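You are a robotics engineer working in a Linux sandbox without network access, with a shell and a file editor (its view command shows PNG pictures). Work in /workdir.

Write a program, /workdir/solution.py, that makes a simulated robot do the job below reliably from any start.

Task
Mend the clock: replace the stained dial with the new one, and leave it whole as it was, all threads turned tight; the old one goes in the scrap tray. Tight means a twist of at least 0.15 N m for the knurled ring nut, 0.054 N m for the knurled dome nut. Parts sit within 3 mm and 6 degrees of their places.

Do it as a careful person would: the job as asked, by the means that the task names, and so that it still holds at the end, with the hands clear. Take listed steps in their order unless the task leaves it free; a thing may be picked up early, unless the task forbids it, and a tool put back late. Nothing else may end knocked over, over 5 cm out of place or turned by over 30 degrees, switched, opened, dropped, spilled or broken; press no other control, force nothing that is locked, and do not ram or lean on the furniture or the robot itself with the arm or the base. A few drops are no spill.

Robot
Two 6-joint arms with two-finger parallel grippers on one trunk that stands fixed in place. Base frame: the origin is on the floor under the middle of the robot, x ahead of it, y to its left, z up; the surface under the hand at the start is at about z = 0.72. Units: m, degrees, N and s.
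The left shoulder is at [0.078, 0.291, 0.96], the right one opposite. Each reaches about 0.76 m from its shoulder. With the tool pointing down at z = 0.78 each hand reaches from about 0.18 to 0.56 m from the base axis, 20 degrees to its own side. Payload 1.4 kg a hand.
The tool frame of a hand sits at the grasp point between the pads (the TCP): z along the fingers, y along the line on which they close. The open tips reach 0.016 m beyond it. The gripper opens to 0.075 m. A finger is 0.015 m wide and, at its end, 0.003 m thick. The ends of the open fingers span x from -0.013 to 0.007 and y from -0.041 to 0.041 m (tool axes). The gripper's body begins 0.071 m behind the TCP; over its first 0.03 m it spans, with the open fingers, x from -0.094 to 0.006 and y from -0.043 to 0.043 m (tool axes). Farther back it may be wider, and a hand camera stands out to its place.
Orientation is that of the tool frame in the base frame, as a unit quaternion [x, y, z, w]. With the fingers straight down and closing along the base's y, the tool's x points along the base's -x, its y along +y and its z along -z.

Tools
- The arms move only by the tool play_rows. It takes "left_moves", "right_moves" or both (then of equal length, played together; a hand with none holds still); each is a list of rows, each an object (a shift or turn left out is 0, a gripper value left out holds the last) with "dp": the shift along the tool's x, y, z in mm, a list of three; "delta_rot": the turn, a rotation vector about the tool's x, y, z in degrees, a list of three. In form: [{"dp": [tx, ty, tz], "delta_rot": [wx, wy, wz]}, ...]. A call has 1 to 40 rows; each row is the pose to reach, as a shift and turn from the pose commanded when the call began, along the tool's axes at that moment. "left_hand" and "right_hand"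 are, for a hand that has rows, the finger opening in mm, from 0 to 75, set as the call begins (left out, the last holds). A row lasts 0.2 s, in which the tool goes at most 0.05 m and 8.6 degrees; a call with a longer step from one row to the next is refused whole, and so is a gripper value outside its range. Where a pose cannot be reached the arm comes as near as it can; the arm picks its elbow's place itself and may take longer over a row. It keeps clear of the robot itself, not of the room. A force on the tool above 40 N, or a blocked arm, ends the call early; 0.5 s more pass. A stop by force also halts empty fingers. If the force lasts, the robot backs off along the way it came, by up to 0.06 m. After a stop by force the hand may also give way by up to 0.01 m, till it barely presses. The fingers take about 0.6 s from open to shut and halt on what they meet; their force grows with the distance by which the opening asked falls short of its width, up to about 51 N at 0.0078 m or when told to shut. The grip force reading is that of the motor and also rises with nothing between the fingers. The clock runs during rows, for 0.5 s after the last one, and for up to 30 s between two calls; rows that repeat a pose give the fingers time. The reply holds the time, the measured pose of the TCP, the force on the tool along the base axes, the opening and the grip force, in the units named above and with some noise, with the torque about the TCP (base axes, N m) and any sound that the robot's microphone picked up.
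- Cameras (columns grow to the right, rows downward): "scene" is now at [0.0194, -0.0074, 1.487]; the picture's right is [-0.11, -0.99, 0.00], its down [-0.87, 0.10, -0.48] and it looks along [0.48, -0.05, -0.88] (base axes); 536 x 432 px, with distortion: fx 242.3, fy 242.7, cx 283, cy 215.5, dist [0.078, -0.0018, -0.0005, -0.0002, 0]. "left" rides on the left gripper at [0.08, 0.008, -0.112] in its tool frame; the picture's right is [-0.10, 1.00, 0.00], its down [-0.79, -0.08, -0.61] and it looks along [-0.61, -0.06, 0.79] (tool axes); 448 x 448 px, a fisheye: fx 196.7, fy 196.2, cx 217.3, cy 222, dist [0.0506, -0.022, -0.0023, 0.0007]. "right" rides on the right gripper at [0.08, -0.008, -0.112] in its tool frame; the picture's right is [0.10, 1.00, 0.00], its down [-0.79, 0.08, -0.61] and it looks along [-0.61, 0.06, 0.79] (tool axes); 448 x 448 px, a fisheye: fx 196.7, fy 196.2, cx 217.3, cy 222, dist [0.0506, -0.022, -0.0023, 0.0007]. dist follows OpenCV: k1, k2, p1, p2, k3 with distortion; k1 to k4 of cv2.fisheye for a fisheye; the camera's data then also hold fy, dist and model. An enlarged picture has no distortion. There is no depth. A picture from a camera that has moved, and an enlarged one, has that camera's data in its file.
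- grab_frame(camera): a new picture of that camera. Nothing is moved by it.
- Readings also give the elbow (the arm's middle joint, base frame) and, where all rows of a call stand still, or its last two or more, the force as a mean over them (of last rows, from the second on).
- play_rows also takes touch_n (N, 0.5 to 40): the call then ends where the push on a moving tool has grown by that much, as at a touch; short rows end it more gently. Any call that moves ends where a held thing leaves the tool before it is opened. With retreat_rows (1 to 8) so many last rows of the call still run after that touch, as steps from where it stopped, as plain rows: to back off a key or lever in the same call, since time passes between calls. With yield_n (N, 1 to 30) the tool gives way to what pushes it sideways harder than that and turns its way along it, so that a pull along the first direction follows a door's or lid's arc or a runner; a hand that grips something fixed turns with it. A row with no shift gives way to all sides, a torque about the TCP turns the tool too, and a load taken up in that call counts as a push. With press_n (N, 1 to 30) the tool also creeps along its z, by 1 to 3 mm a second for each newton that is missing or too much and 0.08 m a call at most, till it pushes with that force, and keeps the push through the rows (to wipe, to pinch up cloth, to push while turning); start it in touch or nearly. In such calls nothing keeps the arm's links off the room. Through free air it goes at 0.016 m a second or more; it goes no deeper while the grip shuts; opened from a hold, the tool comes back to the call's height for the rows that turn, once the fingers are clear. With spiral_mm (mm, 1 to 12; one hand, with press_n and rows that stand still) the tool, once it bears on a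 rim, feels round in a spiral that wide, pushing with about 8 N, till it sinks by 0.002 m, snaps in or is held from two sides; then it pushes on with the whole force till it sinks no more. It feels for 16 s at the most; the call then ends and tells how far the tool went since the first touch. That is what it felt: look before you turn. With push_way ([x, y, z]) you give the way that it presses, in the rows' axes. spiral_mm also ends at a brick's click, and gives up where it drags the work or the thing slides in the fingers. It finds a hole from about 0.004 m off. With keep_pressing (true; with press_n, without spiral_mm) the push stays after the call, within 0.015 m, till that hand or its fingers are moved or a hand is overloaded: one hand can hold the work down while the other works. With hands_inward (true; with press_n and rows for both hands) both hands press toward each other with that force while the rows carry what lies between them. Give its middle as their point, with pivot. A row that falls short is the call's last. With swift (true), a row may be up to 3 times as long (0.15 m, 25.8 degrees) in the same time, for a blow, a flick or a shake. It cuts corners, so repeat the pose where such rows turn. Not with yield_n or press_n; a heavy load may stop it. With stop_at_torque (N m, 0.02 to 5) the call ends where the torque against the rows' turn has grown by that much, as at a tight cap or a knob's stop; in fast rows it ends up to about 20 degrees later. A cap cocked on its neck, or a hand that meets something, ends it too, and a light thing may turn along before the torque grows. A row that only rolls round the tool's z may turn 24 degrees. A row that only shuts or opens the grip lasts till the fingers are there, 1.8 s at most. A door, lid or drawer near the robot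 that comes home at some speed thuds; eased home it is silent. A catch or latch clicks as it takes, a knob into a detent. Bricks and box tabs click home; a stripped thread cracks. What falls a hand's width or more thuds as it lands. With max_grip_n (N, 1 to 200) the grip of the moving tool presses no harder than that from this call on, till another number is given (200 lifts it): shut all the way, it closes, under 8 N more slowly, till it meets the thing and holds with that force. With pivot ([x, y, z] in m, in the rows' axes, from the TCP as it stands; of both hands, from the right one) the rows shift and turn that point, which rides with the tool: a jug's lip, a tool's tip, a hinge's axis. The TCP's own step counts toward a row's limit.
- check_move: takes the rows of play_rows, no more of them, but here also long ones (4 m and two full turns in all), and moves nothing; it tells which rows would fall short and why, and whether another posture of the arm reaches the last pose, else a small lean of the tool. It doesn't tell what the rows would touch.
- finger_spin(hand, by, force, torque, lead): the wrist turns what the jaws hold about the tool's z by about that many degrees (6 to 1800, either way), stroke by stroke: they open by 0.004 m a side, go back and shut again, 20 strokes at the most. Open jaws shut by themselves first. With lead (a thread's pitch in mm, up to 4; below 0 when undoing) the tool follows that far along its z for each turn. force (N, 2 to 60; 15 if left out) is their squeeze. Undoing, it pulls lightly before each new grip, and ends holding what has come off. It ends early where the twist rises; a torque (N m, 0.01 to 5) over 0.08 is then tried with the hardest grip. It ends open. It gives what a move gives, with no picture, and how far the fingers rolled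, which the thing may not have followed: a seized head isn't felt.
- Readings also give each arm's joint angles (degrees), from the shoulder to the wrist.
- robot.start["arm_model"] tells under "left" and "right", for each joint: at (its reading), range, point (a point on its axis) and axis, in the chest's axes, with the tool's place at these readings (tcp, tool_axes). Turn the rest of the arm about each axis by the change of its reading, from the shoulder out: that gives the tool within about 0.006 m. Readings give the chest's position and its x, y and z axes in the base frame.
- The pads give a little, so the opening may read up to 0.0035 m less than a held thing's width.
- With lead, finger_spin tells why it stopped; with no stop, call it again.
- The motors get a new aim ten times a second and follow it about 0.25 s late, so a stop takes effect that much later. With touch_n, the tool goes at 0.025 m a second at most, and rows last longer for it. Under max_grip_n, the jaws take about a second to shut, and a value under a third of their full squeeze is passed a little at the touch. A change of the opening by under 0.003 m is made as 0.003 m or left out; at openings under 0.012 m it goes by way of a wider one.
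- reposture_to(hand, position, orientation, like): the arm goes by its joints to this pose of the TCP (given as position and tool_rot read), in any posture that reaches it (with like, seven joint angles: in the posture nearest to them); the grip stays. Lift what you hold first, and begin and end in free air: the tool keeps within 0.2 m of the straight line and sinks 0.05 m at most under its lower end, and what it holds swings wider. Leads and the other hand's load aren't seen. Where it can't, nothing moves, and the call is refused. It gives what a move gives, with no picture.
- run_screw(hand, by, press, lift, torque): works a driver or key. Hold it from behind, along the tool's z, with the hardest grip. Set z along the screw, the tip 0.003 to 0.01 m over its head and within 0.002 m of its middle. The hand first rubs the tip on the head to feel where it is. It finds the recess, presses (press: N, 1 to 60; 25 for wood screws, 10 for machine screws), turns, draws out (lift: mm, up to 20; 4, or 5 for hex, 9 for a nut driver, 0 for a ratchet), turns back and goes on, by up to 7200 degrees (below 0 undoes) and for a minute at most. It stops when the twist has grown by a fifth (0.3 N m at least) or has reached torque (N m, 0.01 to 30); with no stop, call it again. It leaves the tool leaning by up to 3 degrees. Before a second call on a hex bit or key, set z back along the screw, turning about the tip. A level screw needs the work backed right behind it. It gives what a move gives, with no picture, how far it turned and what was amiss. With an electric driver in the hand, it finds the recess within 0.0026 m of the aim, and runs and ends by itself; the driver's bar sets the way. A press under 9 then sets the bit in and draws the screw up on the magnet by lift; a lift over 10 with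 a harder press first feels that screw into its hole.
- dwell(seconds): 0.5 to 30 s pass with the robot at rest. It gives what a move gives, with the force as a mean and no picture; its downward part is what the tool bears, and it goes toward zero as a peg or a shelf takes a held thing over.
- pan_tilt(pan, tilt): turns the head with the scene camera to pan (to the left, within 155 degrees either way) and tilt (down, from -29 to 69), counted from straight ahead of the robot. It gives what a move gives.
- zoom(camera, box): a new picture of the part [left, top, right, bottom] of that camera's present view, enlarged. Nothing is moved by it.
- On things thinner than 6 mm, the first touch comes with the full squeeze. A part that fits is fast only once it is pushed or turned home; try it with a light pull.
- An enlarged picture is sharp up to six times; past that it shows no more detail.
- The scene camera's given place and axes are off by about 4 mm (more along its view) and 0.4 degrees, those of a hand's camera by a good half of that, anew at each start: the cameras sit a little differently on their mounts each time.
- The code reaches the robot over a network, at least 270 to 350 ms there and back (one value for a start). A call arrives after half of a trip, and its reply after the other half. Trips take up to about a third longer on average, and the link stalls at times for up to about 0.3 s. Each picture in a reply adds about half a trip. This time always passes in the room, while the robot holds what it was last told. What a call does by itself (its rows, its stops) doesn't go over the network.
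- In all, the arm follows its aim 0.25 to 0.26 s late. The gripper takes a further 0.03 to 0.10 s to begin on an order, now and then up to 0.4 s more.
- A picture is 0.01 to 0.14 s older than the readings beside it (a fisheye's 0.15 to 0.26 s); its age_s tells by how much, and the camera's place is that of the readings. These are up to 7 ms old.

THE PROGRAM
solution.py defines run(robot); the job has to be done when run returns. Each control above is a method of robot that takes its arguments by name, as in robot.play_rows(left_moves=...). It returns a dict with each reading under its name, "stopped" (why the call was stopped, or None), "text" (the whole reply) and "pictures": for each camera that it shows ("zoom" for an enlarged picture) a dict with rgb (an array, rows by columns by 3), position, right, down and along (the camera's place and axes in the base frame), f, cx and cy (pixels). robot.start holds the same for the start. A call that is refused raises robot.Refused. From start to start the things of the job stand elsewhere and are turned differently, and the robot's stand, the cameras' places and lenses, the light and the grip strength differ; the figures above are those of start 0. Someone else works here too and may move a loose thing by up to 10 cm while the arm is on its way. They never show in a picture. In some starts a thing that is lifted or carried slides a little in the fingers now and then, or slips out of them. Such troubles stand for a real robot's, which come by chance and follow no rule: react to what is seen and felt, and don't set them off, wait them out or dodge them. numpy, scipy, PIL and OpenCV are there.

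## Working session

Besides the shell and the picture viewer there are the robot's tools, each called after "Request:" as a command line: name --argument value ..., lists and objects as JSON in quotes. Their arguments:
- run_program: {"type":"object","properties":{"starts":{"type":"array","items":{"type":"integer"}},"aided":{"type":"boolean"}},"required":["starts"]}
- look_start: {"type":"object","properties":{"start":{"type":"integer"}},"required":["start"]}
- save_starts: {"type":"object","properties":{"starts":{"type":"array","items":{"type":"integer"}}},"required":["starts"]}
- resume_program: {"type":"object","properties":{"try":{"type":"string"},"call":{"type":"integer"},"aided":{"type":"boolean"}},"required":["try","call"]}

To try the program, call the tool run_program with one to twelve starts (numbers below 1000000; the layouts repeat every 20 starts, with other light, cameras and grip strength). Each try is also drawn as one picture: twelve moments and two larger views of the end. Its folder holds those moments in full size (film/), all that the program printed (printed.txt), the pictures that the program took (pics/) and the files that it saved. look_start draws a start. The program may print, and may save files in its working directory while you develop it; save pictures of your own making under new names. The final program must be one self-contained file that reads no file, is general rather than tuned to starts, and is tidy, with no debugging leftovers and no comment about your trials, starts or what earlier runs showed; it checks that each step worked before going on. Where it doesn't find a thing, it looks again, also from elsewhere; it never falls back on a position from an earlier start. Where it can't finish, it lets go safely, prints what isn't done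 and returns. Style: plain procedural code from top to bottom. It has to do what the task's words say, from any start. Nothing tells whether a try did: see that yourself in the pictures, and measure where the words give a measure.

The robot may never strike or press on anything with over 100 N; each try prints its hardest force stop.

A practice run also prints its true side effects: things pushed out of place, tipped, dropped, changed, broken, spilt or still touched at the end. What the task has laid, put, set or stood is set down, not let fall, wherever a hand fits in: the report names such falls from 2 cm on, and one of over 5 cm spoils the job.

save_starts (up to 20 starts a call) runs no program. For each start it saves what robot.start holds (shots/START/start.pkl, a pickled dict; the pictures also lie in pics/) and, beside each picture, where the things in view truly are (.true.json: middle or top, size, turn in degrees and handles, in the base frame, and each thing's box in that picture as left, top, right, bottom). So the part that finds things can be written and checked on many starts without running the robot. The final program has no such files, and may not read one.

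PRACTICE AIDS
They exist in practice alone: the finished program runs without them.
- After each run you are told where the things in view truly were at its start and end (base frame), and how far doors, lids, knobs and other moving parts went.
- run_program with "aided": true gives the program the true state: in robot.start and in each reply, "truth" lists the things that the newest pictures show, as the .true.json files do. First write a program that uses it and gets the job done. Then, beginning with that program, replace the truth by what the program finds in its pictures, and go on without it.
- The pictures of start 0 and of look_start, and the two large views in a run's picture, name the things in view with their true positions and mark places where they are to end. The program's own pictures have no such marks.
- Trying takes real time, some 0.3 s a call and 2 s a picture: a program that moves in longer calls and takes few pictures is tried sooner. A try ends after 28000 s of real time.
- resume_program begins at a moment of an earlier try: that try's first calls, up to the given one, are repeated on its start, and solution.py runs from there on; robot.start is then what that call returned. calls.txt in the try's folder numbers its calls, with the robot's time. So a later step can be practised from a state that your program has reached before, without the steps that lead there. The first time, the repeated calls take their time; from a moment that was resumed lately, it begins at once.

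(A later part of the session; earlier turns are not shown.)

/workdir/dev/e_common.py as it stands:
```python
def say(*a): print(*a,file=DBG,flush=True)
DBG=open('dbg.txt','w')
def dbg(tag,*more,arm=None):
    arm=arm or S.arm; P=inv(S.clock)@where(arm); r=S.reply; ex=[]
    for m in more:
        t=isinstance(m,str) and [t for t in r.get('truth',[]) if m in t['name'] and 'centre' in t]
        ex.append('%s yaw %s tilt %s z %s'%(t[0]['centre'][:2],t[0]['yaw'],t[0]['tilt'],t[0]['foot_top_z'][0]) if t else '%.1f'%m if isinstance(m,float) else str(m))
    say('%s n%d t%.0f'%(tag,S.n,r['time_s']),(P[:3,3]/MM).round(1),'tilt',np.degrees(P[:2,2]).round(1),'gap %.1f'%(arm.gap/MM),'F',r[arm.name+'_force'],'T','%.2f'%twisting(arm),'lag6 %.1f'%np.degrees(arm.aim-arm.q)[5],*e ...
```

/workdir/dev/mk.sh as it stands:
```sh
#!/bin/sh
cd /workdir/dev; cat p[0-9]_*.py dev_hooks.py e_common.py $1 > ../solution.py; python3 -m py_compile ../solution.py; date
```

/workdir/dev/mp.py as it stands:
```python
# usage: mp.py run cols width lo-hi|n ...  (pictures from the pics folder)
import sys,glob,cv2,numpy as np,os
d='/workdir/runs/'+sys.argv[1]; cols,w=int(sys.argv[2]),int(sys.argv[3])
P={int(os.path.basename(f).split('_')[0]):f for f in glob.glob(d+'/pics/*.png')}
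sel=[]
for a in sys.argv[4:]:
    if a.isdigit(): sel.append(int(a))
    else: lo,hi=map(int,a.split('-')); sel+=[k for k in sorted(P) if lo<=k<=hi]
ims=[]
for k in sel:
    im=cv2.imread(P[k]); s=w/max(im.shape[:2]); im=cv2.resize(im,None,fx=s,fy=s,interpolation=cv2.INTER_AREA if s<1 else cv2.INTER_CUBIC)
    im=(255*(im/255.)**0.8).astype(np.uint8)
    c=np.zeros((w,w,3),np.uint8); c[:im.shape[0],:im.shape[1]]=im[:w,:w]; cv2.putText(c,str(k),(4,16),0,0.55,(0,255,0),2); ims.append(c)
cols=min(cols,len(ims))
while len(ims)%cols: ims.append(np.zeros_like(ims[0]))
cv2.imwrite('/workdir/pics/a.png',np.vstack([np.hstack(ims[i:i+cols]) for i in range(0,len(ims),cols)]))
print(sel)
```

View /workdir/pics/a.png

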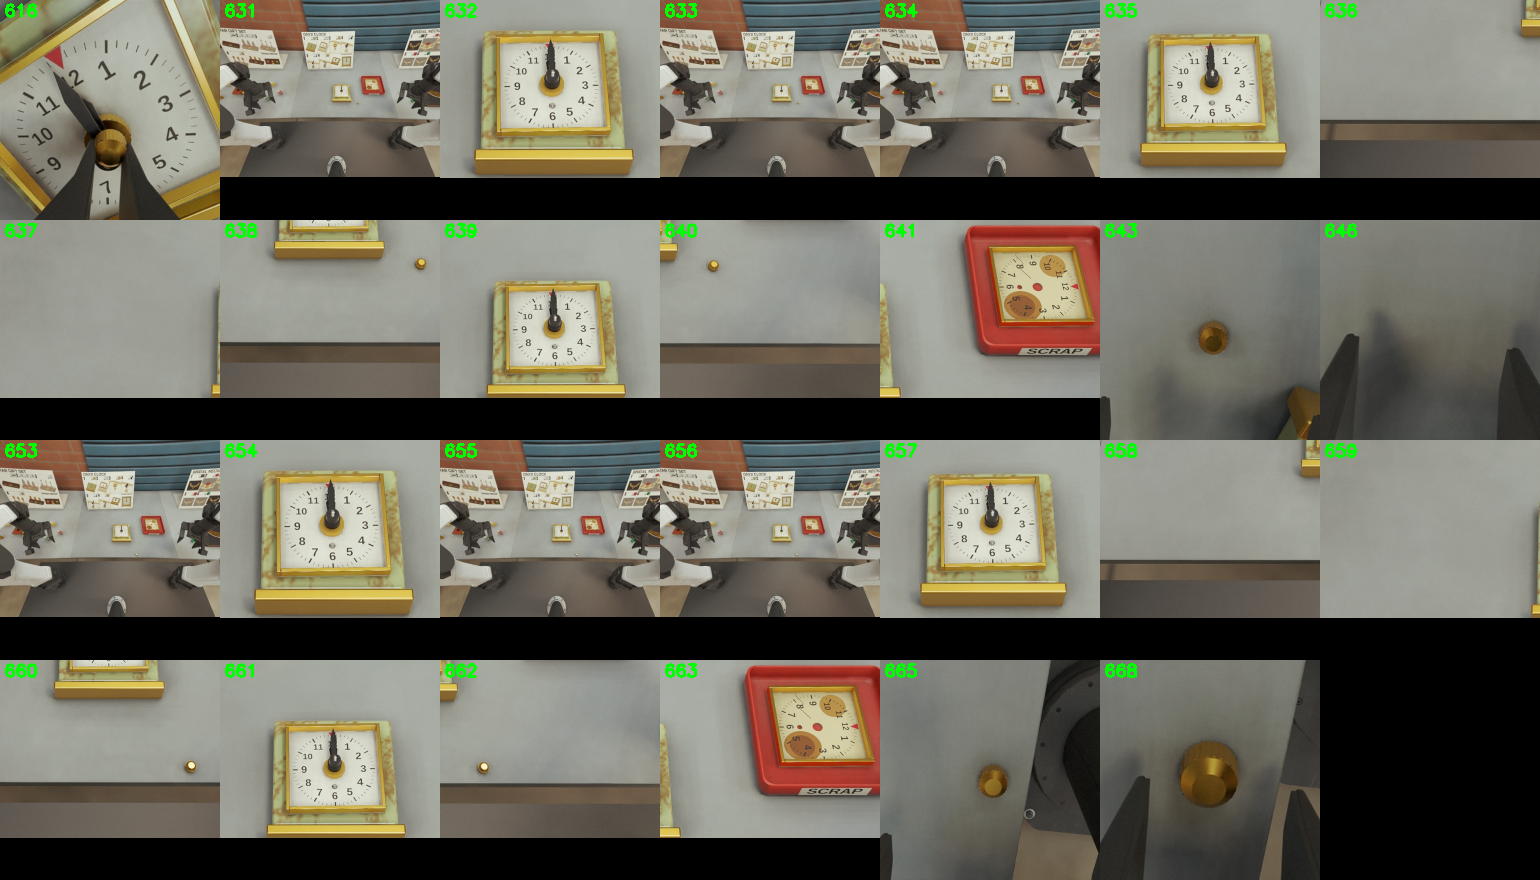

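```bash
cd /workdir; python3 dev/mp.py 044_start201 6 260 585-616; cp pics/a.png pics/b.png;  python3 dev/mp.py 044_start207 6 260 338-388; cp pics/a.png pics/c.png; python3 dev/mp.py 044_start209 6 260 288-344
```

```text
[586, 588, 590, 592, 594, 596, 598, 600, 616]
[339, 342, 343, 345, 346, 385, 386, 387, 388]
[292, 294, 295, 297, 298, 341, 342, 343, 344]
```

View /workdir/pics/b.png

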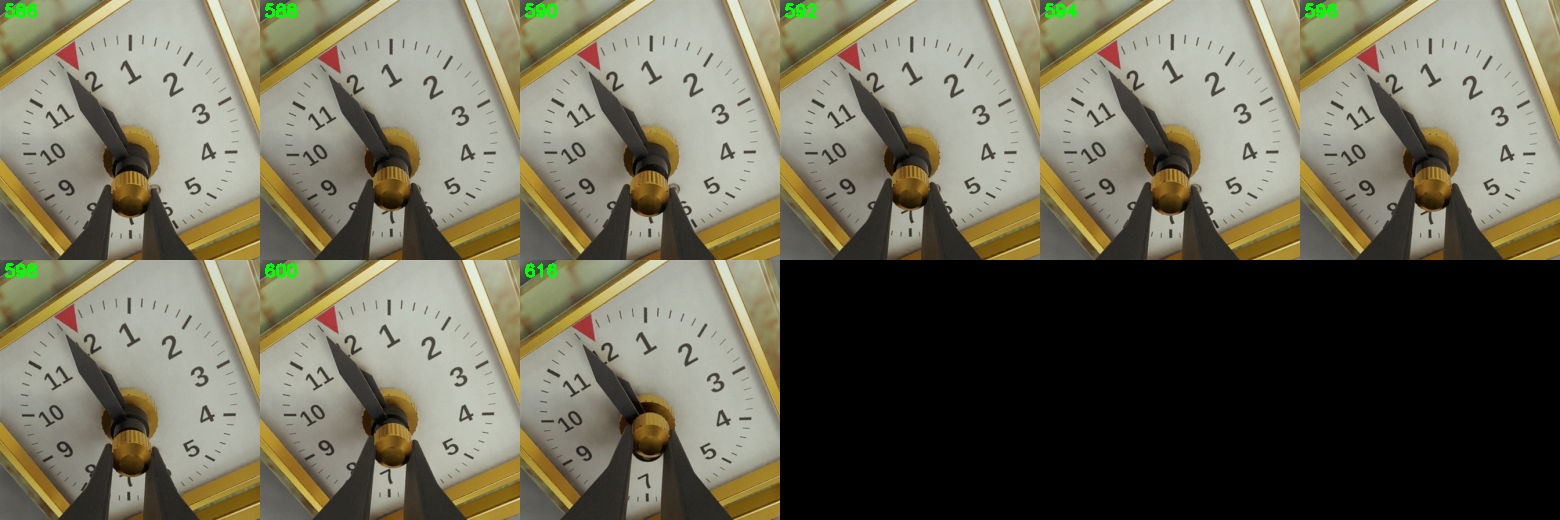

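View /workdir/pics/c.png

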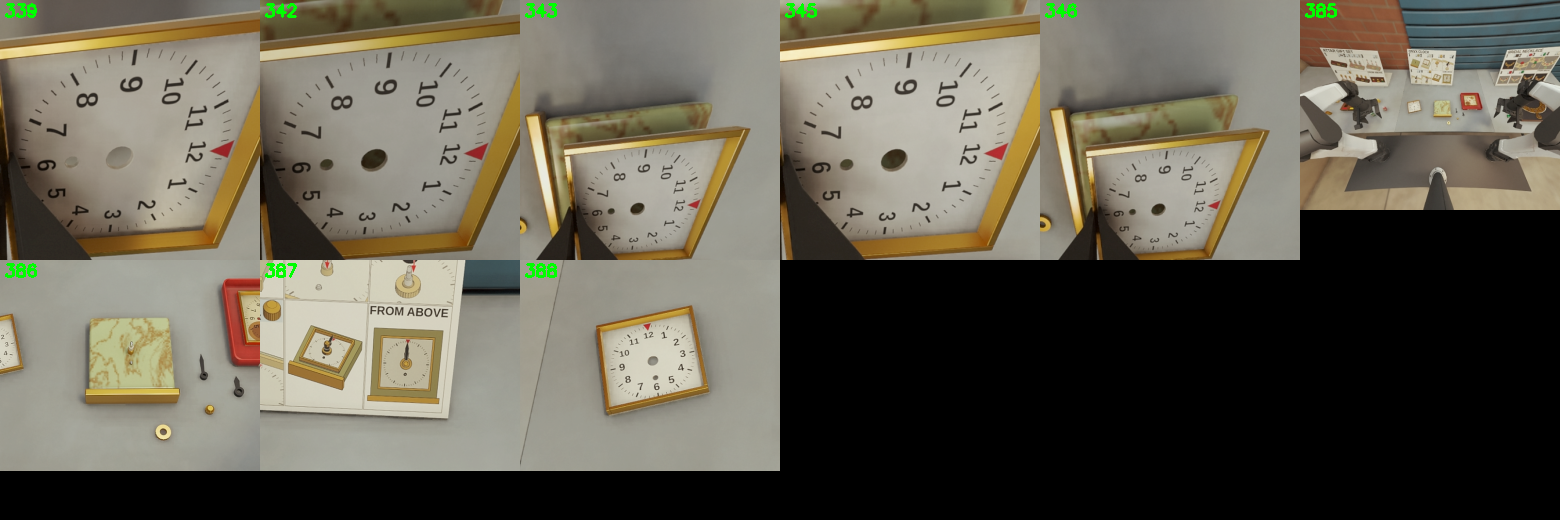

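View /workdir/pics/a.png

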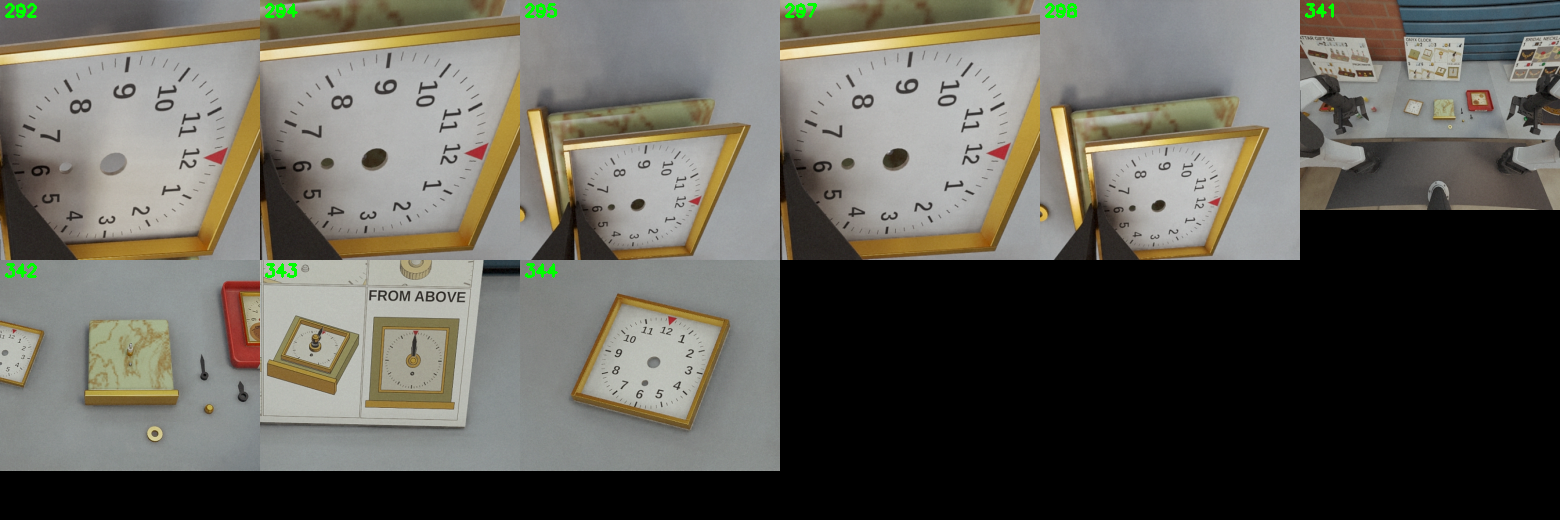

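```bash
cd /workdir/dev; cat full.py > tmp.py; ./mk.sh tmp.py; cat full.py
```

```text
def extra(number):
    pass
def main(robot):
    if 'CK' in globals():
        restore(robot,CK); first=S.number
    else:
        begin(robot); S.n=0; first=0; LOG.append(('start',{},robot.start,snapshot(),[]))
    for number,(what,*step) in list(enumerate(list_steps()))[first:]:
        S.number=number; S.what=step[1].name if len(step)>1 else 'new dial'
        checkpoint(str(number)); say('##',what)
        try: persist(*step)
        except Trouble as t:
            print('STOP',what,t); return
        if number==0: print(S.arm.name,S.pitch,S.span)
        extra(number)
    print('ALL DONE')
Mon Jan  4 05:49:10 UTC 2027
```

Request:
run_program --starts '[201,207,209,210]' --aided true

```text
start 201: the program ran to its end; ended at 1374 s after 604 calls; force stops 0; side effects: none; picture: runs/045_start201/film.png
truly, at the start (base frame, m): new dial middle [0.557, 0.153, 0.727], turned 165.0 degrees; knurled ring nut middle [0.42, -0.04, 0.757], turned -90.0 degrees; hour hand middle [0.432, -0.04, 0.765], turned -90.0 degrees; minute hand middle [0.439, -0.04, 0.774], turned -90.0 degrees; knurled dome nut middle [0.42, -0.04, 0.784], turned -90.0 degrees; stained dial middle [0.42, -0.04, 0.757], turned -90.0 degrees; scrap tray top [0.49, -0.3, 0.724], turned -90.0 degrees; onyx clock case middle [0.414, -0.04, 0.752], turned -90.0 degrees; scrap tray middle [0.49, -0.3, 0.734], turned -90.0 degrees; round gem middle [0.42, -0.51, 0.726], turned -90.0 degrees; drop gem middle [0.348, -0.579, 0.726], turned 60.0 degrees; small round gem middle [0.42, -0.58, 0.726], turned -90.0 degrees
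truly, at the end (base frame, m): new dial middle [0.42, -0.041, 0.757], turned -90.0 degrees; knurled ring nut middle [0.42, -0.041, 0.757], turned -49.0 degrees; hour hand middle [0.431, -0.04, 0.765], turned -89.0 degrees; minute hand middle [0.439, -0.04, 0.774], turned -89.0 degrees; knurled dome nut middle [0.42, -0.041, 0.784], turned -51.0 degrees; stained dial middle [0.498, -0.295, 0.731], turned -89.0 degrees; scrap tray top [0.49, -0.3, 0.724], turned -90.0 degrees; rose attar vial middle [0.41, 0.445, 0.75], turned -78.0 degrees; khus attar vial middle [0.36, 0.525, 0.75], turned -55.0 degrees; round gem middle [0.42, -0.51, 0.726], turned -90.0 degrees; drop gem middle [0.348, -0.579, 0.726], turned 60.0 degrees; small round gem middle [0.42, -0.58, 0.726], turned -90.0 degrees; scrap tray middle [0.49, -0.3, 0.734], turned -90.0 degrees; jasmine attar vial middle [0.49, 0.525, 0.75], turned -110.0 degrees; square gem middle [0.49, -0.58, 0.726], turned -110.0 degrees; attar gift stand middle [0.44, 0.705, 0.732], turned -90.0 degrees
right 0 (-72, 144)
ALL DONE

start 207: the program ran to its end; ended at 1331 s after 589 calls; force stops 0; side effects: none; picture: runs/045_start207/film.png
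truly, at the start (base frame, m): new dial middle [0.445, 0.212, 0.727], turned -76.0 degrees; knurled ring nut middle [0.42, -0.04, 0.757], turned -90.0 degrees; hour hand middle [0.432, -0.04, 0.765], turned -90.0 degrees; minute hand middle [0.439, -0.04, 0.774], turned -90.0 degrees; knurled dome nut middle [0.42, -0.04, 0.784], turned -90.0 degrees; stained dial middle [0.42, -0.04, 0.757], turned -90.0 degrees; scrap tray top [0.49, -0.3, 0.724], turned -90.0 degrees; onyx clock case middle [0.414, -0.04, 0.752], turned -90.0 degrees; scrap tray middle [0.49, -0.3, 0.734], turned -90.0 degrees; rose attar vial middle [0.41, 0.445, 0.75], turned -78.0 degrees; round gem middle [0.42, -0.51, 0.726], turned -90.0 degrees
truly, at the end (base frame, m): new dial middle [0.419, -0.041, 0.757], turned -90.0 degrees; knurled ring nut middle [0.419, -0.041, 0.757], turned -48.0 degrees; hour hand middle [0.43, -0.041, 0.765], turned -90.0 degrees; minute hand middle [0.438, -0.041, 0.774], turned -90.0 degrees; knurled dome nut middle [0.419, -0.041, 0.784], turned -54.0 degrees; stained dial middle [0.501, -0.299, 0.731], turned -180.0 degrees; scrap tray top [0.49, -0.3, 0.724], turned -90.0 degrees; rose attar vial middle [0.41, 0.445, 0.75], turned -78.0 degrees; khus attar vial middle [0.36, 0.525, 0.75], turned -55.0 degrees; round gem middle [0.42, -0.51, 0.726], turned -90.0 degrees; drop gem middle [0.348, -0.579, 0.726], turned 60.0 degrees; small round gem middle [0.42, -0.58, 0.726], turned -90.0 degrees; scrap tray middle [0.49, -0.3, 0.734], turned -90.0 degrees; jasmine attar vial middle [0.49, 0.525, 0.75], turned -110.0 degrees; square gem middle [0.49, -0.58, 0.726], turned -110.0 degrees; attar gift stand middle [0.44, 0.705, 0.732], turned -90.0 degrees
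right 0 (-72, 144)
ALL DONE

start 209: the program ran to its end; ended at 1340 s after 592 calls; force stops 0; side effects: none; picture: runs/045_start209/film.png
truly, at the start (base frame, m): new dial middle [0.434, 0.178, 0.727], turned -106.0 degrees; knurled ring nut middle [0.42, -0.04, 0.757], turned -90.0 degrees; knurled dome nut middle [0.42, -0.04, 0.784], turned -90.0 degrees; stained dial middle [0.42, -0.04, 0.757], turned -90.0 degrees; scrap tray top [0.49, -0.3, 0.724], turned -90.0 degrees; onyx clock case middle [0.414, -0.04, 0.752], turned -90.0 degrees; scrap tray middle [0.49, -0.3, 0.734], turned -90.0 degrees
truly, at the end (base frame, m): new dial middle [0.42, -0.042, 0.757], turned -90.0 degrees; knurled ring nut middle [0.42, -0.042, 0.757], turned 11.0 degrees; hour hand middle [0.431, -0.042, 0.765], turned -89.0 degrees; minute hand middle [0.439, -0.041, 0.774], turned -88.0 degrees; knurled dome nut middle [0.42, -0.042, 0.784], turned -3.0 degrees; stained dial middle [0.5, -0.303, 0.731], turned 180.0 degrees; scrap tray top [0.49, -0.3, 0.724], turned -90.0 degrees; khus attar vial middle [0.36, 0.525, 0.75], turned -55.0 degrees; rose attar vial middle [0.41, 0.445, 0.75], turned -78.0 degrees; round gem middle [0.42, -0.51, 0.726], turned -90.0 degrees; drop gem middle [0.348, -0.579, 0.726], turned 60.0 degrees; small round gem middle [0.42, -0.58, 0.726], turned -90.0 degrees; scrap tray middle [0.49, -0.3, 0.734], turned -90.0 degrees; jasmine attar vial middle [0.49, 0.525, 0.75], turned -110.0 degrees; square gem middle [0.49, -0.58, 0.726], turned -110.0 degrees; attar gift stand middle [0.44, 0.705, 0.732], turned -90.0 degrees
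right 0 (-78, 144)
ALL DONE

start 210: the program ran to its end; ended at 1562 s after 649 calls; force stops 0; side effects: none; picture: runs/045_start210/film.png
truly, at the start (base frame, m): new dial middle [0.602, 0.169, 0.727], turned 18.0 degrees; knurled ring nut middle [0.481, 0.028, 0.757], turned -135.0 degrees; stained dial middle [0.481, 0.028, 0.757], turned -135.0 degrees; scrap tray top [0.346, -0.205, 0.724], turned -135.0 degrees; onyx clock case middle [0.477, 0.032, 0.752], turned -135.0 degrees; scrap tray middle [0.346, -0.205, 0.734], turned -135.0 degrees; round gem middle [0.148, -0.304, 0.726], turned -135.0 degrees
truly, at the end (base frame, m): new dial middle [0.478, 0.03, 0.757], turned -135.0 degrees; knurled ring nut middle [0.478, 0.03, 0.757], turned 55.0 degrees; hour hand middle [0.486, 0.022, 0.765], turned -135.0 degrees; minute hand middle [0.492, 0.017, 0.774], turned -135.0 degrees; knurled dome nut middle [0.478, 0.03, 0.784], turned 53.0 degrees; stained dial middle [0.349, -0.206, 0.731], turned 135.0 degrees; scrap tray top [0.346, -0.205, 0.724], turned -135.0 degrees; round gem middle [0.148, -0.304, 0.726], turned -135.0 degrees; scrap tray middle [0.346, -0.205, 0.734], turned -135.0 degrees; necklace setting block middle [-0.043, -0.495, 0.736], turned -135.0 degrees; leaflet middle [0.204, -0.742, 0.853], turned -135.0 degrees; leaflet middle [0.658, -0.258, 0.853], turned -146.0 degrees
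left 8 (-96, 114)
Mishap: stopped in row 4 (left hand): the held thing left the tool; the commanded pose is now the measured one.
ALL DONE
```

```bash
cd /workdir; cat > dev/cl.py <<'E'
import sys
L=[l.split() for l in open('/workdir/runs/%s/calls.txt'%sys.argv[1])]
lo,hi=int(sys.argv[2]),int(sys.argv[3])
print(' '.join('%s%s:%.1f'%(l[3][0],l[0],float(l[1])-float(L[i-1][1])) for i,l in enumerate(L) if lo<=int(l[0])<=hi))
E
for s in 207 209 210; do echo == $s; grep grab_frame runs/044_start$s/calls.txt | awk '{printf $1" "}'; echo; done; python3 dev/cl.py 044_start207 315 372; python3 dev/cl.py 044_start209 275 335; echo; python3 dev/cl.py 044_start209 455 490; python3 dev/cl.py 044_start210 465 500; grep -n -B14 -A12 MISHAP runs/045_start210/dbg.txt | cut -c1-220
```

```text
== 207
4 6 249 251 275 280 339 385 387 
== 209
4 6 205 207 230 235 298 345 347 451 453 
== 210
4 6 248 250 274 277 308 358 360 468 470 
p315:3.1 p316:3.5 p317:3.8 p318:4.3 p319:4.5 p320:4.4 p321:4.3 p322:4.0 p323:3.9 p324:2.0 p325:1.9 p326:3.9 p327:1.6 p328:2.3 p329:1.2 p330:2.0 p331:2.3 p332:1.8 p333:2.1 p334:1.8 p335:2.1 p336:2.0 p337:1.7 p338:3.0 g339:0.3 z340:0.5 z341:3.0 z342:6.0 p343:4.0 z344:0.3 p345:2.1 z346:0.3 p347:2.0 z348:0.4 p349:1.7 p350:1.3 p351:2.0 p352:2.2 p353:2.1 p354:2.7 z355:0.3 p356:1.4 p357:3.9 z358:0.3 z359:0.6 p360:3.5 z361:0.5 z362:0.6 p363:3.1 p364:1.4 p365:1.7 p366:1.4 p367:1.5 p368:2.2 p369:2.5 p370:2.4 p371:2.5 p372:2.6
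p275:3.0 p276:3.4 p277:3.6 p278:3.8 p279:4.0 p280:4.0 p281:3.8 p282:3.8 p283:2.0 p284:2.0 p285:3.4 p286:1.6 p287:2.2 p288:1.2 p289:2.1 p290:1.8 p291:1.8 p292:2.0 p293:1.6 p294:2.0 p295:2.2 p296:1.6 p297:3.0 g298:0.4 z299:0.4 z300:2.9 z301:5.8 p302:4.2 z303:0.3 p304:2.0 z305:0.3 p306:2.1 z307:0.2 p308:1.6 p309:1.2 p310:1.2 p311:2.0 p312:2.4 p313:2.3 p314:2.6 z315:0.3 p316:3.7 z317:0.3 z318:0.6 p319:3.1 z320:0.3 z321:0.6 p322:2.7 p323:1.4 p324:1.5 p325:1.6 p326:1.4 p327:1.8 p328:2.1 p329:2.4 p330:2.6 p331:3.1 p332:3.1 p333:2.0 p334:1.4 p335:2.2

z455:0.3 p456:2.6 p457:1.6 z458:0.3 p459:1.9 z460:0.3 p461:1.9 z462:0.3 p463:2.3 p464:1.2 p465:1.4 p466:1.0 d467:1.3 p468:1.0 d469:1.3 p470:1.0 d471:1.3 p472:1.0 d473:1.3 p474:1.0 d475:1.3 p476:1.1 d477:1.3 p478:1.0 d479:1.3 p480:1.8 p481:1.8 p482:4.1 z483:0.3 p484:1.9 p485:1.6 z486:0.3 p487:2.9 p488:1.2 p489:2.1 z490:0.3
p465:2.1 p466:1.7 p467:4.3 g468:0.4 z469:0.8 g470:0.9 p471:4.3 z472:0.4 p473:2.8 z474:0.4 p475:2.4 p476:1.1 p477:1.5 p478:1.0 d479:1.4 p480:1.1 d481:1.3 p482:2.3 p483:1.9 p484:1.4 p485:4.1 z486:0.3 p487:2.1 p488:1.8 z489:0.3 p490:3.1 p491:1.4 p492:2.0 z493:0.3 p494:2.4 p495:1.9 p496:1.2 p497:2.1 z498:0.4 p499:3.0 p500:2.0
220-   ticks 50 (0, 0)
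221-   dial n289 border -0.02 stains 0.00 [608.61 165.52 722.78] tilt 0.3
222-stopover 4.748627779221589 1.2000000000000002
223-   look n291 [ 1.75 -3.88 -2.09] [0.3  0.3  0.26]
224-   look n293 [-0.26 -0.24  0.16] [-0.03 -0.03  0.  ]
225-   look n295 [-0.15  0.26 -0.22] [ 0.05  0.03 -0.05]
226-home n295 t663 [-209.1  -59.2  -19. ] tilt [-20.8  10.6] gap 22.0 F [-0.5, 0.9, 1.8] T 0.00 lag6 0.2 0 [ 0.5  0.4 -2.8]
227-   look n297 [-0.06  0.15  0.26] [ 0.02 -0.01  0.03]
228-home n297 t665 [-209.4  -58.6  -18.7] tilt [-21.   10.5] gap 22.0 F [0.1, 0.3, 1.8] T 0.02 lag6 -0.0 1 [-0.1  0.6 -3. ]
229-   look n299 [ 0.13 -0.14 -0.18] [-0.02  0.   -0.03]
230-home n299 t667 [-208.5  -59.9  -22.1] tilt [-20.8  10.2] gap 22.0 F [-2.3, 0.5, 0.5] T 0.01 lag6 0.1 2 [1.5 0.3 0.4]
231-land n301 t671 [-209.   -58.8  -27.6] tilt [-20.9  10.4] gap 22.0 F [-0.2, 0.1, 2.2] T 0.00 lag6 -0.0 7
232-dial gripped n303 t675 [-208.9  -57.8  -27.6] tilt [-20.9  10.6] gap 3.1 F [-3.0, -0.1, 3.2] T 0.00 lag6 0.2 [0.349, -0.206] yaw 135.0 tilt 0 z 0.724 [0.605, 0.168] yaw 19.0 tilt 0 z 0.72
233-   [305 play_rows] ['stopped in row 4 (left hand): the held thing left the tool; the commanded pose is now the measured one']
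234:MISHAP 305 stopped in row 4 (left hand): the held thing left the tool; the commanded pose is now the measured one
235-   case n313 0.99 [ 0.05  0.21 -0.    0.    0.    0.  ]
236-   ticks 56 (0, 0)
237-   dial n314 border -0.83 stains 0.33 [ 354.08 -209.51  727.52] tilt 0.3
238-   ticks 14 (40, 0)
239-   ticks 50 (0, 0)
240-   dial n316 border -0.03 stains 0.00 [610.93 167.38 722.27] tilt 0.3
241-stopover 4.265894634202072 1.386024213194455
242-   look n318 [-0.85  0.67  0.72] [-0.06 -0.16 -0.18]
243-   look n320 [-0.55 -0.   -0.09] [0.02 0.06 0.04]
244-   look n322 [ 0.61 -0.52  0.24] [-0.08 -0.12  0.  ]
245-home n322 t734 [-141.8  -36.5  -23.6] tilt [ 5.2 10.5] gap 22.0 F [0.9, 0.1, 0.8] T 0.02 lag6 -0.2 0 [ 0.4 -1.2  0.7]
246-land n324 t737 [-141.   -37.9  -29.1] tilt [ 5.4 10.2] gap 22.0 F [-2.0, 1.0, 1.7] T 0.04 lag6 -0.2 7
```

```bash
cd /workdir; for s in 207 209; do echo == $s; sed -n '/## fit the new dial/,/## look it over/p' runs/045_start$s/dbg.txt | cut -c1-230; done
```

```text
== 207
## fit the new dial
   case n241 0.99 [0.19 0.08 0.   0.   0.   0.  ]
   ticks 14 (40, 0)
   ticks 54 (0, 0)
   dial n243 border -0.02 stains 0.03 [443.99 210.88 722.64] tilt 0.2
carry 1.7763568394002505e-15 left [-0.05  0.    0.  ] [ 0.  0. -1.]
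   look n245 [-2.56 -3.52 -1.93] [-0.53  0.46  0.01]
   look n247 [-0.09  0.58 -0.31] [ 0.05  0.12 -0.05]
   look n249 [-0.84 -0.24 -0.13] [-0.12  0.04  0.11]
home n249 t540 [-303.1   11.1  -23.8] tilt [ 0.2 -0.1] gap 22.3 F [0.1, 0.4, 0.9] T 0.05 lag6 0.1 0 [ 0.8  1.3 -0.2]
land n251 t544 [-303.5   11.7  -29.8] tilt [0.2 0.1] gap 22.3 F [1.1, -0.1, 4.3] T 0.02 lag6 0.0 7
dial gripped n253 t548 [-302.9   11.2  -29.4] tilt [0.2 0. ] gap 2.9 F [0.1, 0.1, 1.9] T 0.02 lag6 0.5 [0.501, -0.299] yaw -180.0 tilt 0 z 0.724 [0.445, 0.213] yaw -75.0 tilt 0 z 0.72
dial up n255 t553 [-304.3   11.2   42.9] tilt [-0.1 -0. ] gap 2.9 F [-0.2, 1.0, -2.0] T 0.05 lag6 -0.2 [0.501, -0.299] yaw -180.0 tilt 0 z 0.724 [0.445, 0.214] yaw -76.0 tilt 0 z 0.79 [0.413, -0.04] yaw -90.0 tilt 0 z 0.72
   held n256 [-1.8  1.3 -0.7  0.1  0.   0.2]
   held n258 [-0.  -0.   0.1  0.   0.   0. ]
   veins n259 0.83 [ 3.67 -3.61  3.5 ] -0.5
home n260 t562 [-52.3  -2.7  38.7] tilt [-0.4 -0.2] gap 2.9 F [3.0, -0.5, 0.8] T 0.01 lag6 0.3 0 [ 1.6 -1.2  3.9]
home n261 t564 [-51.7  -1.4  41.4] tilt [-0.3 -0.1] gap 2.9 F [0.6, -1.3, 0.4] T 0.00 lag6 0.3 1 [ 0.4 -0.5  1.2]
   held n262 [ 0.  0. -0.  0. -0.  0.]
   veins n263 0.86 [0.28 0.23 0.  ] 0.0
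hover n263 t564 [-51.9  -1.7  41.4] tilt [-0.3 -0.1] gap 2.9 F [0.6, -1.3, 0.4] T 0.00 lag6 0.3 [0.418, -0.041] yaw -91.0 tilt 1 z 0.788 [0.413, -0.04] yaw -90.0 tilt 0 z 0.72
lower n264 t568 [-52.1  -0.9  33.4] tilt [-0.3 -0.1] gap 2.9 F [1.6, -1.6, 0.4] T 0.01 lag6 0.2 0 4 0 [-1.   0.2 32.5] [0.419, -0.041] yaw -91.0 tilt 1 z 0.78
lower n265 t569 [-51.   -1.5  25.2] tilt [-0.3 -0.1] gap 2.9 F [0.1, 0.7, 1.6] T 0.01 lag6 0.2 0 4 0 [ 0.1 -0.5 24.3] [0.419, -0.041] yaw -91.0 tilt 1 z 0.772
lower n266 t571 [-51.   -1.7  17.9] tilt [-0.3 -0.1] gap 2.9 F [0.6, -0.3, -0.9] T 0.02 lag6 0.2 0 4 0 [ 0.1 -0.7 17. ] [0.419, -0.041] yaw -91.0 tilt 1 z 0.765
lower n267 t572 [-50.9  -1.   12.5] tilt [-0.3 -0. ] gap 2.9 F [1.8, -1.4, 1.1] T 0.04 lag6 0.2 0 4 0 [ 0.2  0.1 11.6] [0.419, -0.042] yaw -91.0 tilt 1 z 0.76
lower n268 t574 [-50.7  -1.3  11.9] tilt [-0.3 -0. ] gap 2.9 F [2.3, -0.4, 2.8] T 0.02 lag6 0.2 0 4 0 [ 0.4 -0.3 11. ] [0.419, -0.042] yaw -91.0 tilt 1 z 0.76
lower n269 t576 [-54.6   2.7   7. ] tilt [-0.1 -0.1] gap 3.1 F [-2.0, 2.2, 1.4] T 0.03 lag6 -0.3 1 5 0 [-3.5  0.9  6.3] [0.418, -0.04] yaw -94.0 tilt 1 z 0.755
lower n270 t578 [-51.2  -0.6   2.4] tilt [ 0.  -0.1] gap 3.1 F [4.9, -1.3, 1.7] T 0.07 lag6 0.9 0 4 0 [-0.1 -0.   1.8] [0.419, -0.041] yaw -91.0 tilt 1 z 0.75
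lower n271 t579 [-51.1  -1.    0.6] tilt [ 0.1 -0.2] gap 3.1 F [5.6, -2.8, 5.1] T 0.04 lag6 0.8 0 4 0 [ 0.  -0.3  0.1] [0.419, -0.041] yaw -91.0 tilt 0 z 0.75
lower n272 t582 [-52.8   2.4   1. ] tilt [-0.3 -0.7] gap 3.1 F [-5.2, 4.1, 2.0] T 0.21 lag6 -1.1 1 6 0 [-1.7  1.5  0.1] [0.419, -0.041] yaw -93.0 tilt 1 z 0.75
lower n273 t584 [-51.3  -4.8   0.8] tilt [0.3 0. ] gap 3.1 F [0.2, 1.8, 2.3] T 0.06 lag6 1.1 2 7 0 [-0.3 -1.3  0.4] [0.418, -0.04] yaw -88.0 tilt 0 z 0.75
lowered n274 t586 [-52.8  -0.8   1. ] tilt [ 0.1 -0.4] gap 3.1 F [-3.6, 3.5, 0.5] T 0.02 lag6 -0.4 [-1.7  0.6  0.4] [0.419, -0.041] yaw -90.0 tilt 0 z 0.75
seated? n280 t601 [ 1.4 -1.7 58.8] tilt [-0.  -0.5] gap 74.9 F [-4.9, -3.7, -0.8] T 0.04 lag6 0.2 [0.419, -0.041] yaw -90.0 tilt 0 z 0.75 [-0.2 -0.3  0.9 -0.2  0.1 -0.1]
== checkpoint 7 call 280
## look it over
== 209
## fit the new dial
   case n236 0.98 [0.13 0.05 0.   0.   0.   0.  ]
   ticks 14 (40, 0)
   ticks 59 (0, 0)
   dial n238 border -0.02 stains 0.00 [436.79 171.79 722.47] tilt 0.3
carry 5.10702591327572e-15 left [-0.   -0.05  0.  ] [ 0.  0. -1.]
   look n240 [-5.37 -1.19  3.64] [1.34 0.57 0.02]
   look n242 [-1.42 -1.17  0.29] [-0.15  0.02  0.29]
   look n244 [-0.55  0.15 -0.67] [ 0.06 -0.03  0.13]
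home n244 t514 [-233.5  -40.2  -24.6] tilt [-0.  -0.5] gap 22.4 F [-0.4, 0.0, 0.8] T 0.03 lag6 0.0 0 [ 3.1 -0.5  0.6]
   look n246 [ 0.1   0.   -0.12] [-0.    0.04 -0.03]
home n246 t516 [-233.   -36.7  -24.6] tilt [0.2 0.3] gap 22.4 F [0.5, 0.0, 1.5] T 0.02 lag6 0.1 1 [-0.4  0.   0.6]
land n248 t519 [-234.6  -41.1  -31.2] tilt [-0.3 -0.7] gap 22.4 F [-3.4, 0.7, 6.0] T 0.05 lag6 -0.0 7
dial gripped n250 t524 [-233.9  -41.2  -31.1] tilt [-0.1 -0.7] gap 3.1 F [1.9, 0.1, 1.5] T 0.01 lag6 0.1 [0.5, -0.303] yaw 180.0 tilt 0 z 0.724 [0.43, 0.18] yaw -106.0 tilt 0 z 0.72
dial up n252 t529 [-233.8  -37.    43.6] tilt [-0.2 -0.4] gap 3.0 F [0.5, 0.0, -1.6] T 0.01 lag6 0.0 [0.5, -0.303] yaw 180.0 tilt 0 z 0.724 [0.433, 0.178] yaw -106.0 tilt 1 z 0.793 [0.414, -0.04] yaw -90.0 tilt 0 z 0.72
   held n253 [ 0.9 -0.5  1.2  0.  -0.1 -0.2]
   held n255 [ 0.  0. -0. -0. -0. -0.]
   veins n256 0.76 [ 3.8 -2.8 -0. ] -0.0
home n257 t537 [ -0.6 -52.6  39.8] tilt [-0.2 -0.3] gap 3.0 F [0.3, -0.1, -0.8] T 0.02 lag6 0.3 0 [0.1 0.1 1.1]
   held n258 [ 0.  0. -0.  0.  0.  0.]
   veins n259 0.76 [ 0.87  1.65 -1.5 ] 0.5
hover n259 t537 [ -2.  -54.2  41.3] tilt [-0.2 -0.3] gap 3.0 F [0.3, -0.1, -0.8] T 0.02 lag6 0.3 [0.421, -0.04] yaw -90.0 tilt 1 z 0.787 [0.414, -0.04] yaw -90.0 tilt 0 z 0.72
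lower n260 t541 [ -1.2 -52.5  33.7] tilt [-0.3 -0.3] gap 3.0 F [-2.4, 2.7, -0.1] T 0.03 lag6 0.4 0 4 0 [-0.4  0.1 34.5] [0.422, -0.041] yaw -89.0 tilt 1 z 0.779
lower n261 t542 [ -1.9 -53.6  24.3] tilt [-0.3 -0.2] gap 3.0 F [1.3, -0.7, 0.5] T 0.04 lag6 0.2 0 4 0 [-1.2 -1.1 25.3] [0.421, -0.04] yaw -89.0 tilt 1 z 0.77
lower n262 t544 [ -2.9 -54.2  14. ] tilt [-0.5 -0.5] gap 3.0 F [-2.8, 3.7, 1.5] T 0.06 lag6 0.3 0 4 0 [-2.2 -1.7 14.8] [0.42, -0.04] yaw -89.0 tilt 1 z 0.76
lower n263 t546 [ -2.1 -54.1  13.6] tilt [-0.4 -0.4] gap 3.0 F [-3.4, 3.4, 1.9] T 0.06 lag6 0.2 0 4 0 [-1.4 -1.5 14.4] [0.42, -0.04] yaw -89.0 tilt 1 z 0.76
lower n264 t548 [ -4.6 -52.6  14.2] tilt [-1.  -0.8] gap 3.0 F [-1.5, 0.1, 2.4] T 0.00 lag6 -0.9 1 6 0 [-1.6 -0.1 14.5] [0.421, -0.04] yaw -92.0 tilt 2 z 0.758
lower n265 t550 [  0.6 -56.    8.3] tilt [-0.   0.2] gap 3.0 F [2.5, -2.1, 1.5] T 0.16 lag6 1.2 2 7 0 [-0.7 -3.4  9.7] [0.419, -0.04] yaw -87.0 tilt 1 z 0.754
lower n266 t552 [ -2.2 -52.8   3.6] tilt [-0.5  0. ] gap 3.0 F [-4.5, 2.0, 0.8] T 0.08 lag6 -1.0 0 4 0 [-2.1 -0.3  4.8] [0.42, -0.04] yaw -89.0 tilt 1 z 0.75
lower n267 t553 [ -2.3 -53.1   3.1] tilt [-0.5 -0.1] gap 3.0 F [-3.4, 3.7, 4.6] T 0.03 lag6 -1.0 0 4 0 [-2.2 -0.5  4.2] [0.42, -0.04] yaw -89.0 tilt 1 z 0.75
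lower n268 t555 [ -2.6 -53.8   4.4] tilt [-0.8 -0.5] gap 3.0 F [-2.0, 2.5, 1.2] T 0.13 lag6 -1.4 1 6 0 [-0.  -1.3  5.1] [0.42, -0.041] yaw -91.0 tilt 1 z 0.75
lower n269 t556 [ -1.3 -53.8   3.2] tilt [0.  0.2] gap 3.0 F [0.6, -1.1, 4.6] T 0.18 lag6 1.2 2 7 1 [-2.5 -1.3  4.6] [0.419, -0.04] yaw -87.0 tilt 0 z 0.75
lower n270 t559 [ -3.8 -52.1   4.8] tilt [-1.2 -0.8] gap 3.1 F [-2.2, -0.4, 3.9] T 0.12 lag6 -2.1 3 9 0 [-1.7  0.4  5.2] [0.42, -0.041] yaw -91.0 tilt 1 z 0.75
lower n271 t562 [  0.5 -56.4   3.2] tilt [-0.1  0.3] gap 3.1 F [-0.5, 4.2, 2.5] T 0.22 lag6 1.7 4 10 0 [-0.5 -3.8  4.7] [0.419, -0.04] yaw -87.0 tilt 0 z 0.75
lower n272 t565 [ -5.3 -52.    3.1] tilt [-0.3 -0.6] gap 3.1 F [-4.1, -0.7, 2.9] T 0.09 lag6 -1.9 5 10 0 [-2.5  0.5  3.7] [0.42, -0.04] yaw -92.0 tilt 0 z 0.75
lower n273 t569 [  1.6 -55.9   4.1] tilt [-1.6 -0.2] gap 3.1 F [-2.2, 3.1, 3.1] T 0.28 lag6 1.6 6 11 0 [ 0.3 -3.4  5.1] [0.42, -0.04] yaw -87.0 tilt 1 z 0.75
lower n274 t573 [ -5.3 -52.6   3.7] tilt [0.7 0.5] gap 3.1 F [0.2, -5.2, 4.4] T 0.17 lag6 -1.3 7 12 0 [-1.9 -0.2  5.3] [0.42, -0.041] yaw -92.0 tilt 1 z 0.75
lower n275 t578 [  2.4 -55.2   5. ] tilt [-3.  -1.4] gap 3.2 F [-6.1, 7.7, 5.4] T 0.16 lag6 0.9 8 12 0 [ 1.  -2.6  5. ] [0.42, -0.041] yaw -87.0 tilt 2 z 0.75
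lower n276 t582 [ -3.6 -54.3   4.7] tilt [1.3 1.5] gap 3.1 F [2.6, -6.0, 2.4] T 0.22 lag6 -1.1 9 12 0 [-0.6 -1.9  7.3] [0.419, -0.041] yaw -92.0 tilt 2 z 0.75
lower n277 t586 [ -0.2 -52.6   6. ] tilt [-2.5 -1.6] gap 3.1 F [-3.6, 1.8, 3.5] T 0.11 lag6 -0.1 10 12 0 [-1.9 -0.1  5.8] [0.42, -0.041] yaw -87.0 tilt 2 z 0.75
lower n278 t590 [ -1.  -56.4   3.8] tilt [0.1 1.6] gap 3.0 F [4.1, -5.8, 3.5] T 0.19 lag6 -0.5 11 12 0 [ 2.1 -4.1  6.4] [0.419, -0.042] yaw -92.0 tilt 2 z 0.75
lower n279 t594 [ -1.4 -52.4   4. ] tilt [-0.8 -1.2] gap 3.1 F [-6.6, 2.8, 2.9] T 0.16 lag6 0.4 12 12 0 [-2.3  0.2  4.1] [0.42, -0.041] yaw -88.0 tilt 1 z 0.75
lower n280 t598 [  0.  -55.8   3.3] tilt [-0.9  0.2] gap 3.0 F [0.8, 1.1, 2.9] T 0.08 lag6 -0.9 13 12 0 [ 2.6 -3.3  4.6] [0.419, -0.042] yaw -91.0 tilt 0 z 0.75
lower n281 t601 [ -2.8 -52.9   3.9] tilt [0.3 0.3] gap 3.1 F [-2.4, -1.0, 4.2] T 0.22 lag6 1.6 14 12 0 [-2.9 -0.3  5.4] [0.42, -0.041] yaw -89.0 tilt 1 z 0.75
lower n282 t604 [  0.4 -54.6   4.9] tilt [-1.9 -1. ] gap 3.1 F [1.4, -3.6, 4.1] T 0.21 lag6 -2.1 15 12 0 [ 2.4 -2.1  5.2] [0.42, -0.042] yaw -90.0 tilt 1 z 0.75
lower n283 t608 [ -1.  -54.4   4.3] tilt [0.8 1.5] gap 3.0 F [-0.9, 0.1, 3.7] T 0.17 lag6 1.5 16 12 0 [-1.7 -1.9  6.8] [0.42, -0.041] yaw -88.0 tilt 2 z 0.75
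lower n284 t611 [ -3.3 -52.3   4.9] tilt [-2.  -1.3] gap 3.1 F [-6.6, 5.4, 4.2] T 0.16 lag6 -2.7 17 12 0 [-1.3  0.2  4.8] [0.42, -0.041] yaw -91.0 tilt 1 z 0.75
lower n285 t615 [  2.5 -57.1   3.5] tilt [-0.2  1.3] gap 3.0 F [-1.1, 1.8, 1.3] T 0.08 lag6 1.1 18 12 0 [ 0.9 -4.6  5.9] [0.419, -0.041] yaw -87.0 tilt 2 z 0.75
lower n286 t619 [ -4.4 -51.9   3.1] tilt [-0.4 -0.3] gap 3.1 F [-0.4, -4.9, 3.2] T 0.16 lag6 -2.1 19 12 1 [-1.4  0.6  4. ] [0.42, -0.042] yaw -92.0 tilt 0 z 0.75
lowered n287 t622 [ -0.9 -53.8   3.3] tilt [-0.7 -0.4] gap 3.0 F [-0.6, 0.9, 1.6] T 0.02 lag6 0.5 [ 0.2 -1.3  4.1] [0.42, -0.042] yaw -90.0 tilt 0 z 0.75
seated? n293 t636 [-0.1 -0.4 60.3] tilt [-0.3 -0.2] gap 75.0 F [-5.4, -3.5, 0.7] T 0.03 lag6 0.3 [0.42, -0.042] yaw -90.0 tilt 0 z 0.75 [ 0.2 -3.8  0.5  0.2 -0.2  0.2]
== checkpoint 7 call 293
## look it over
```

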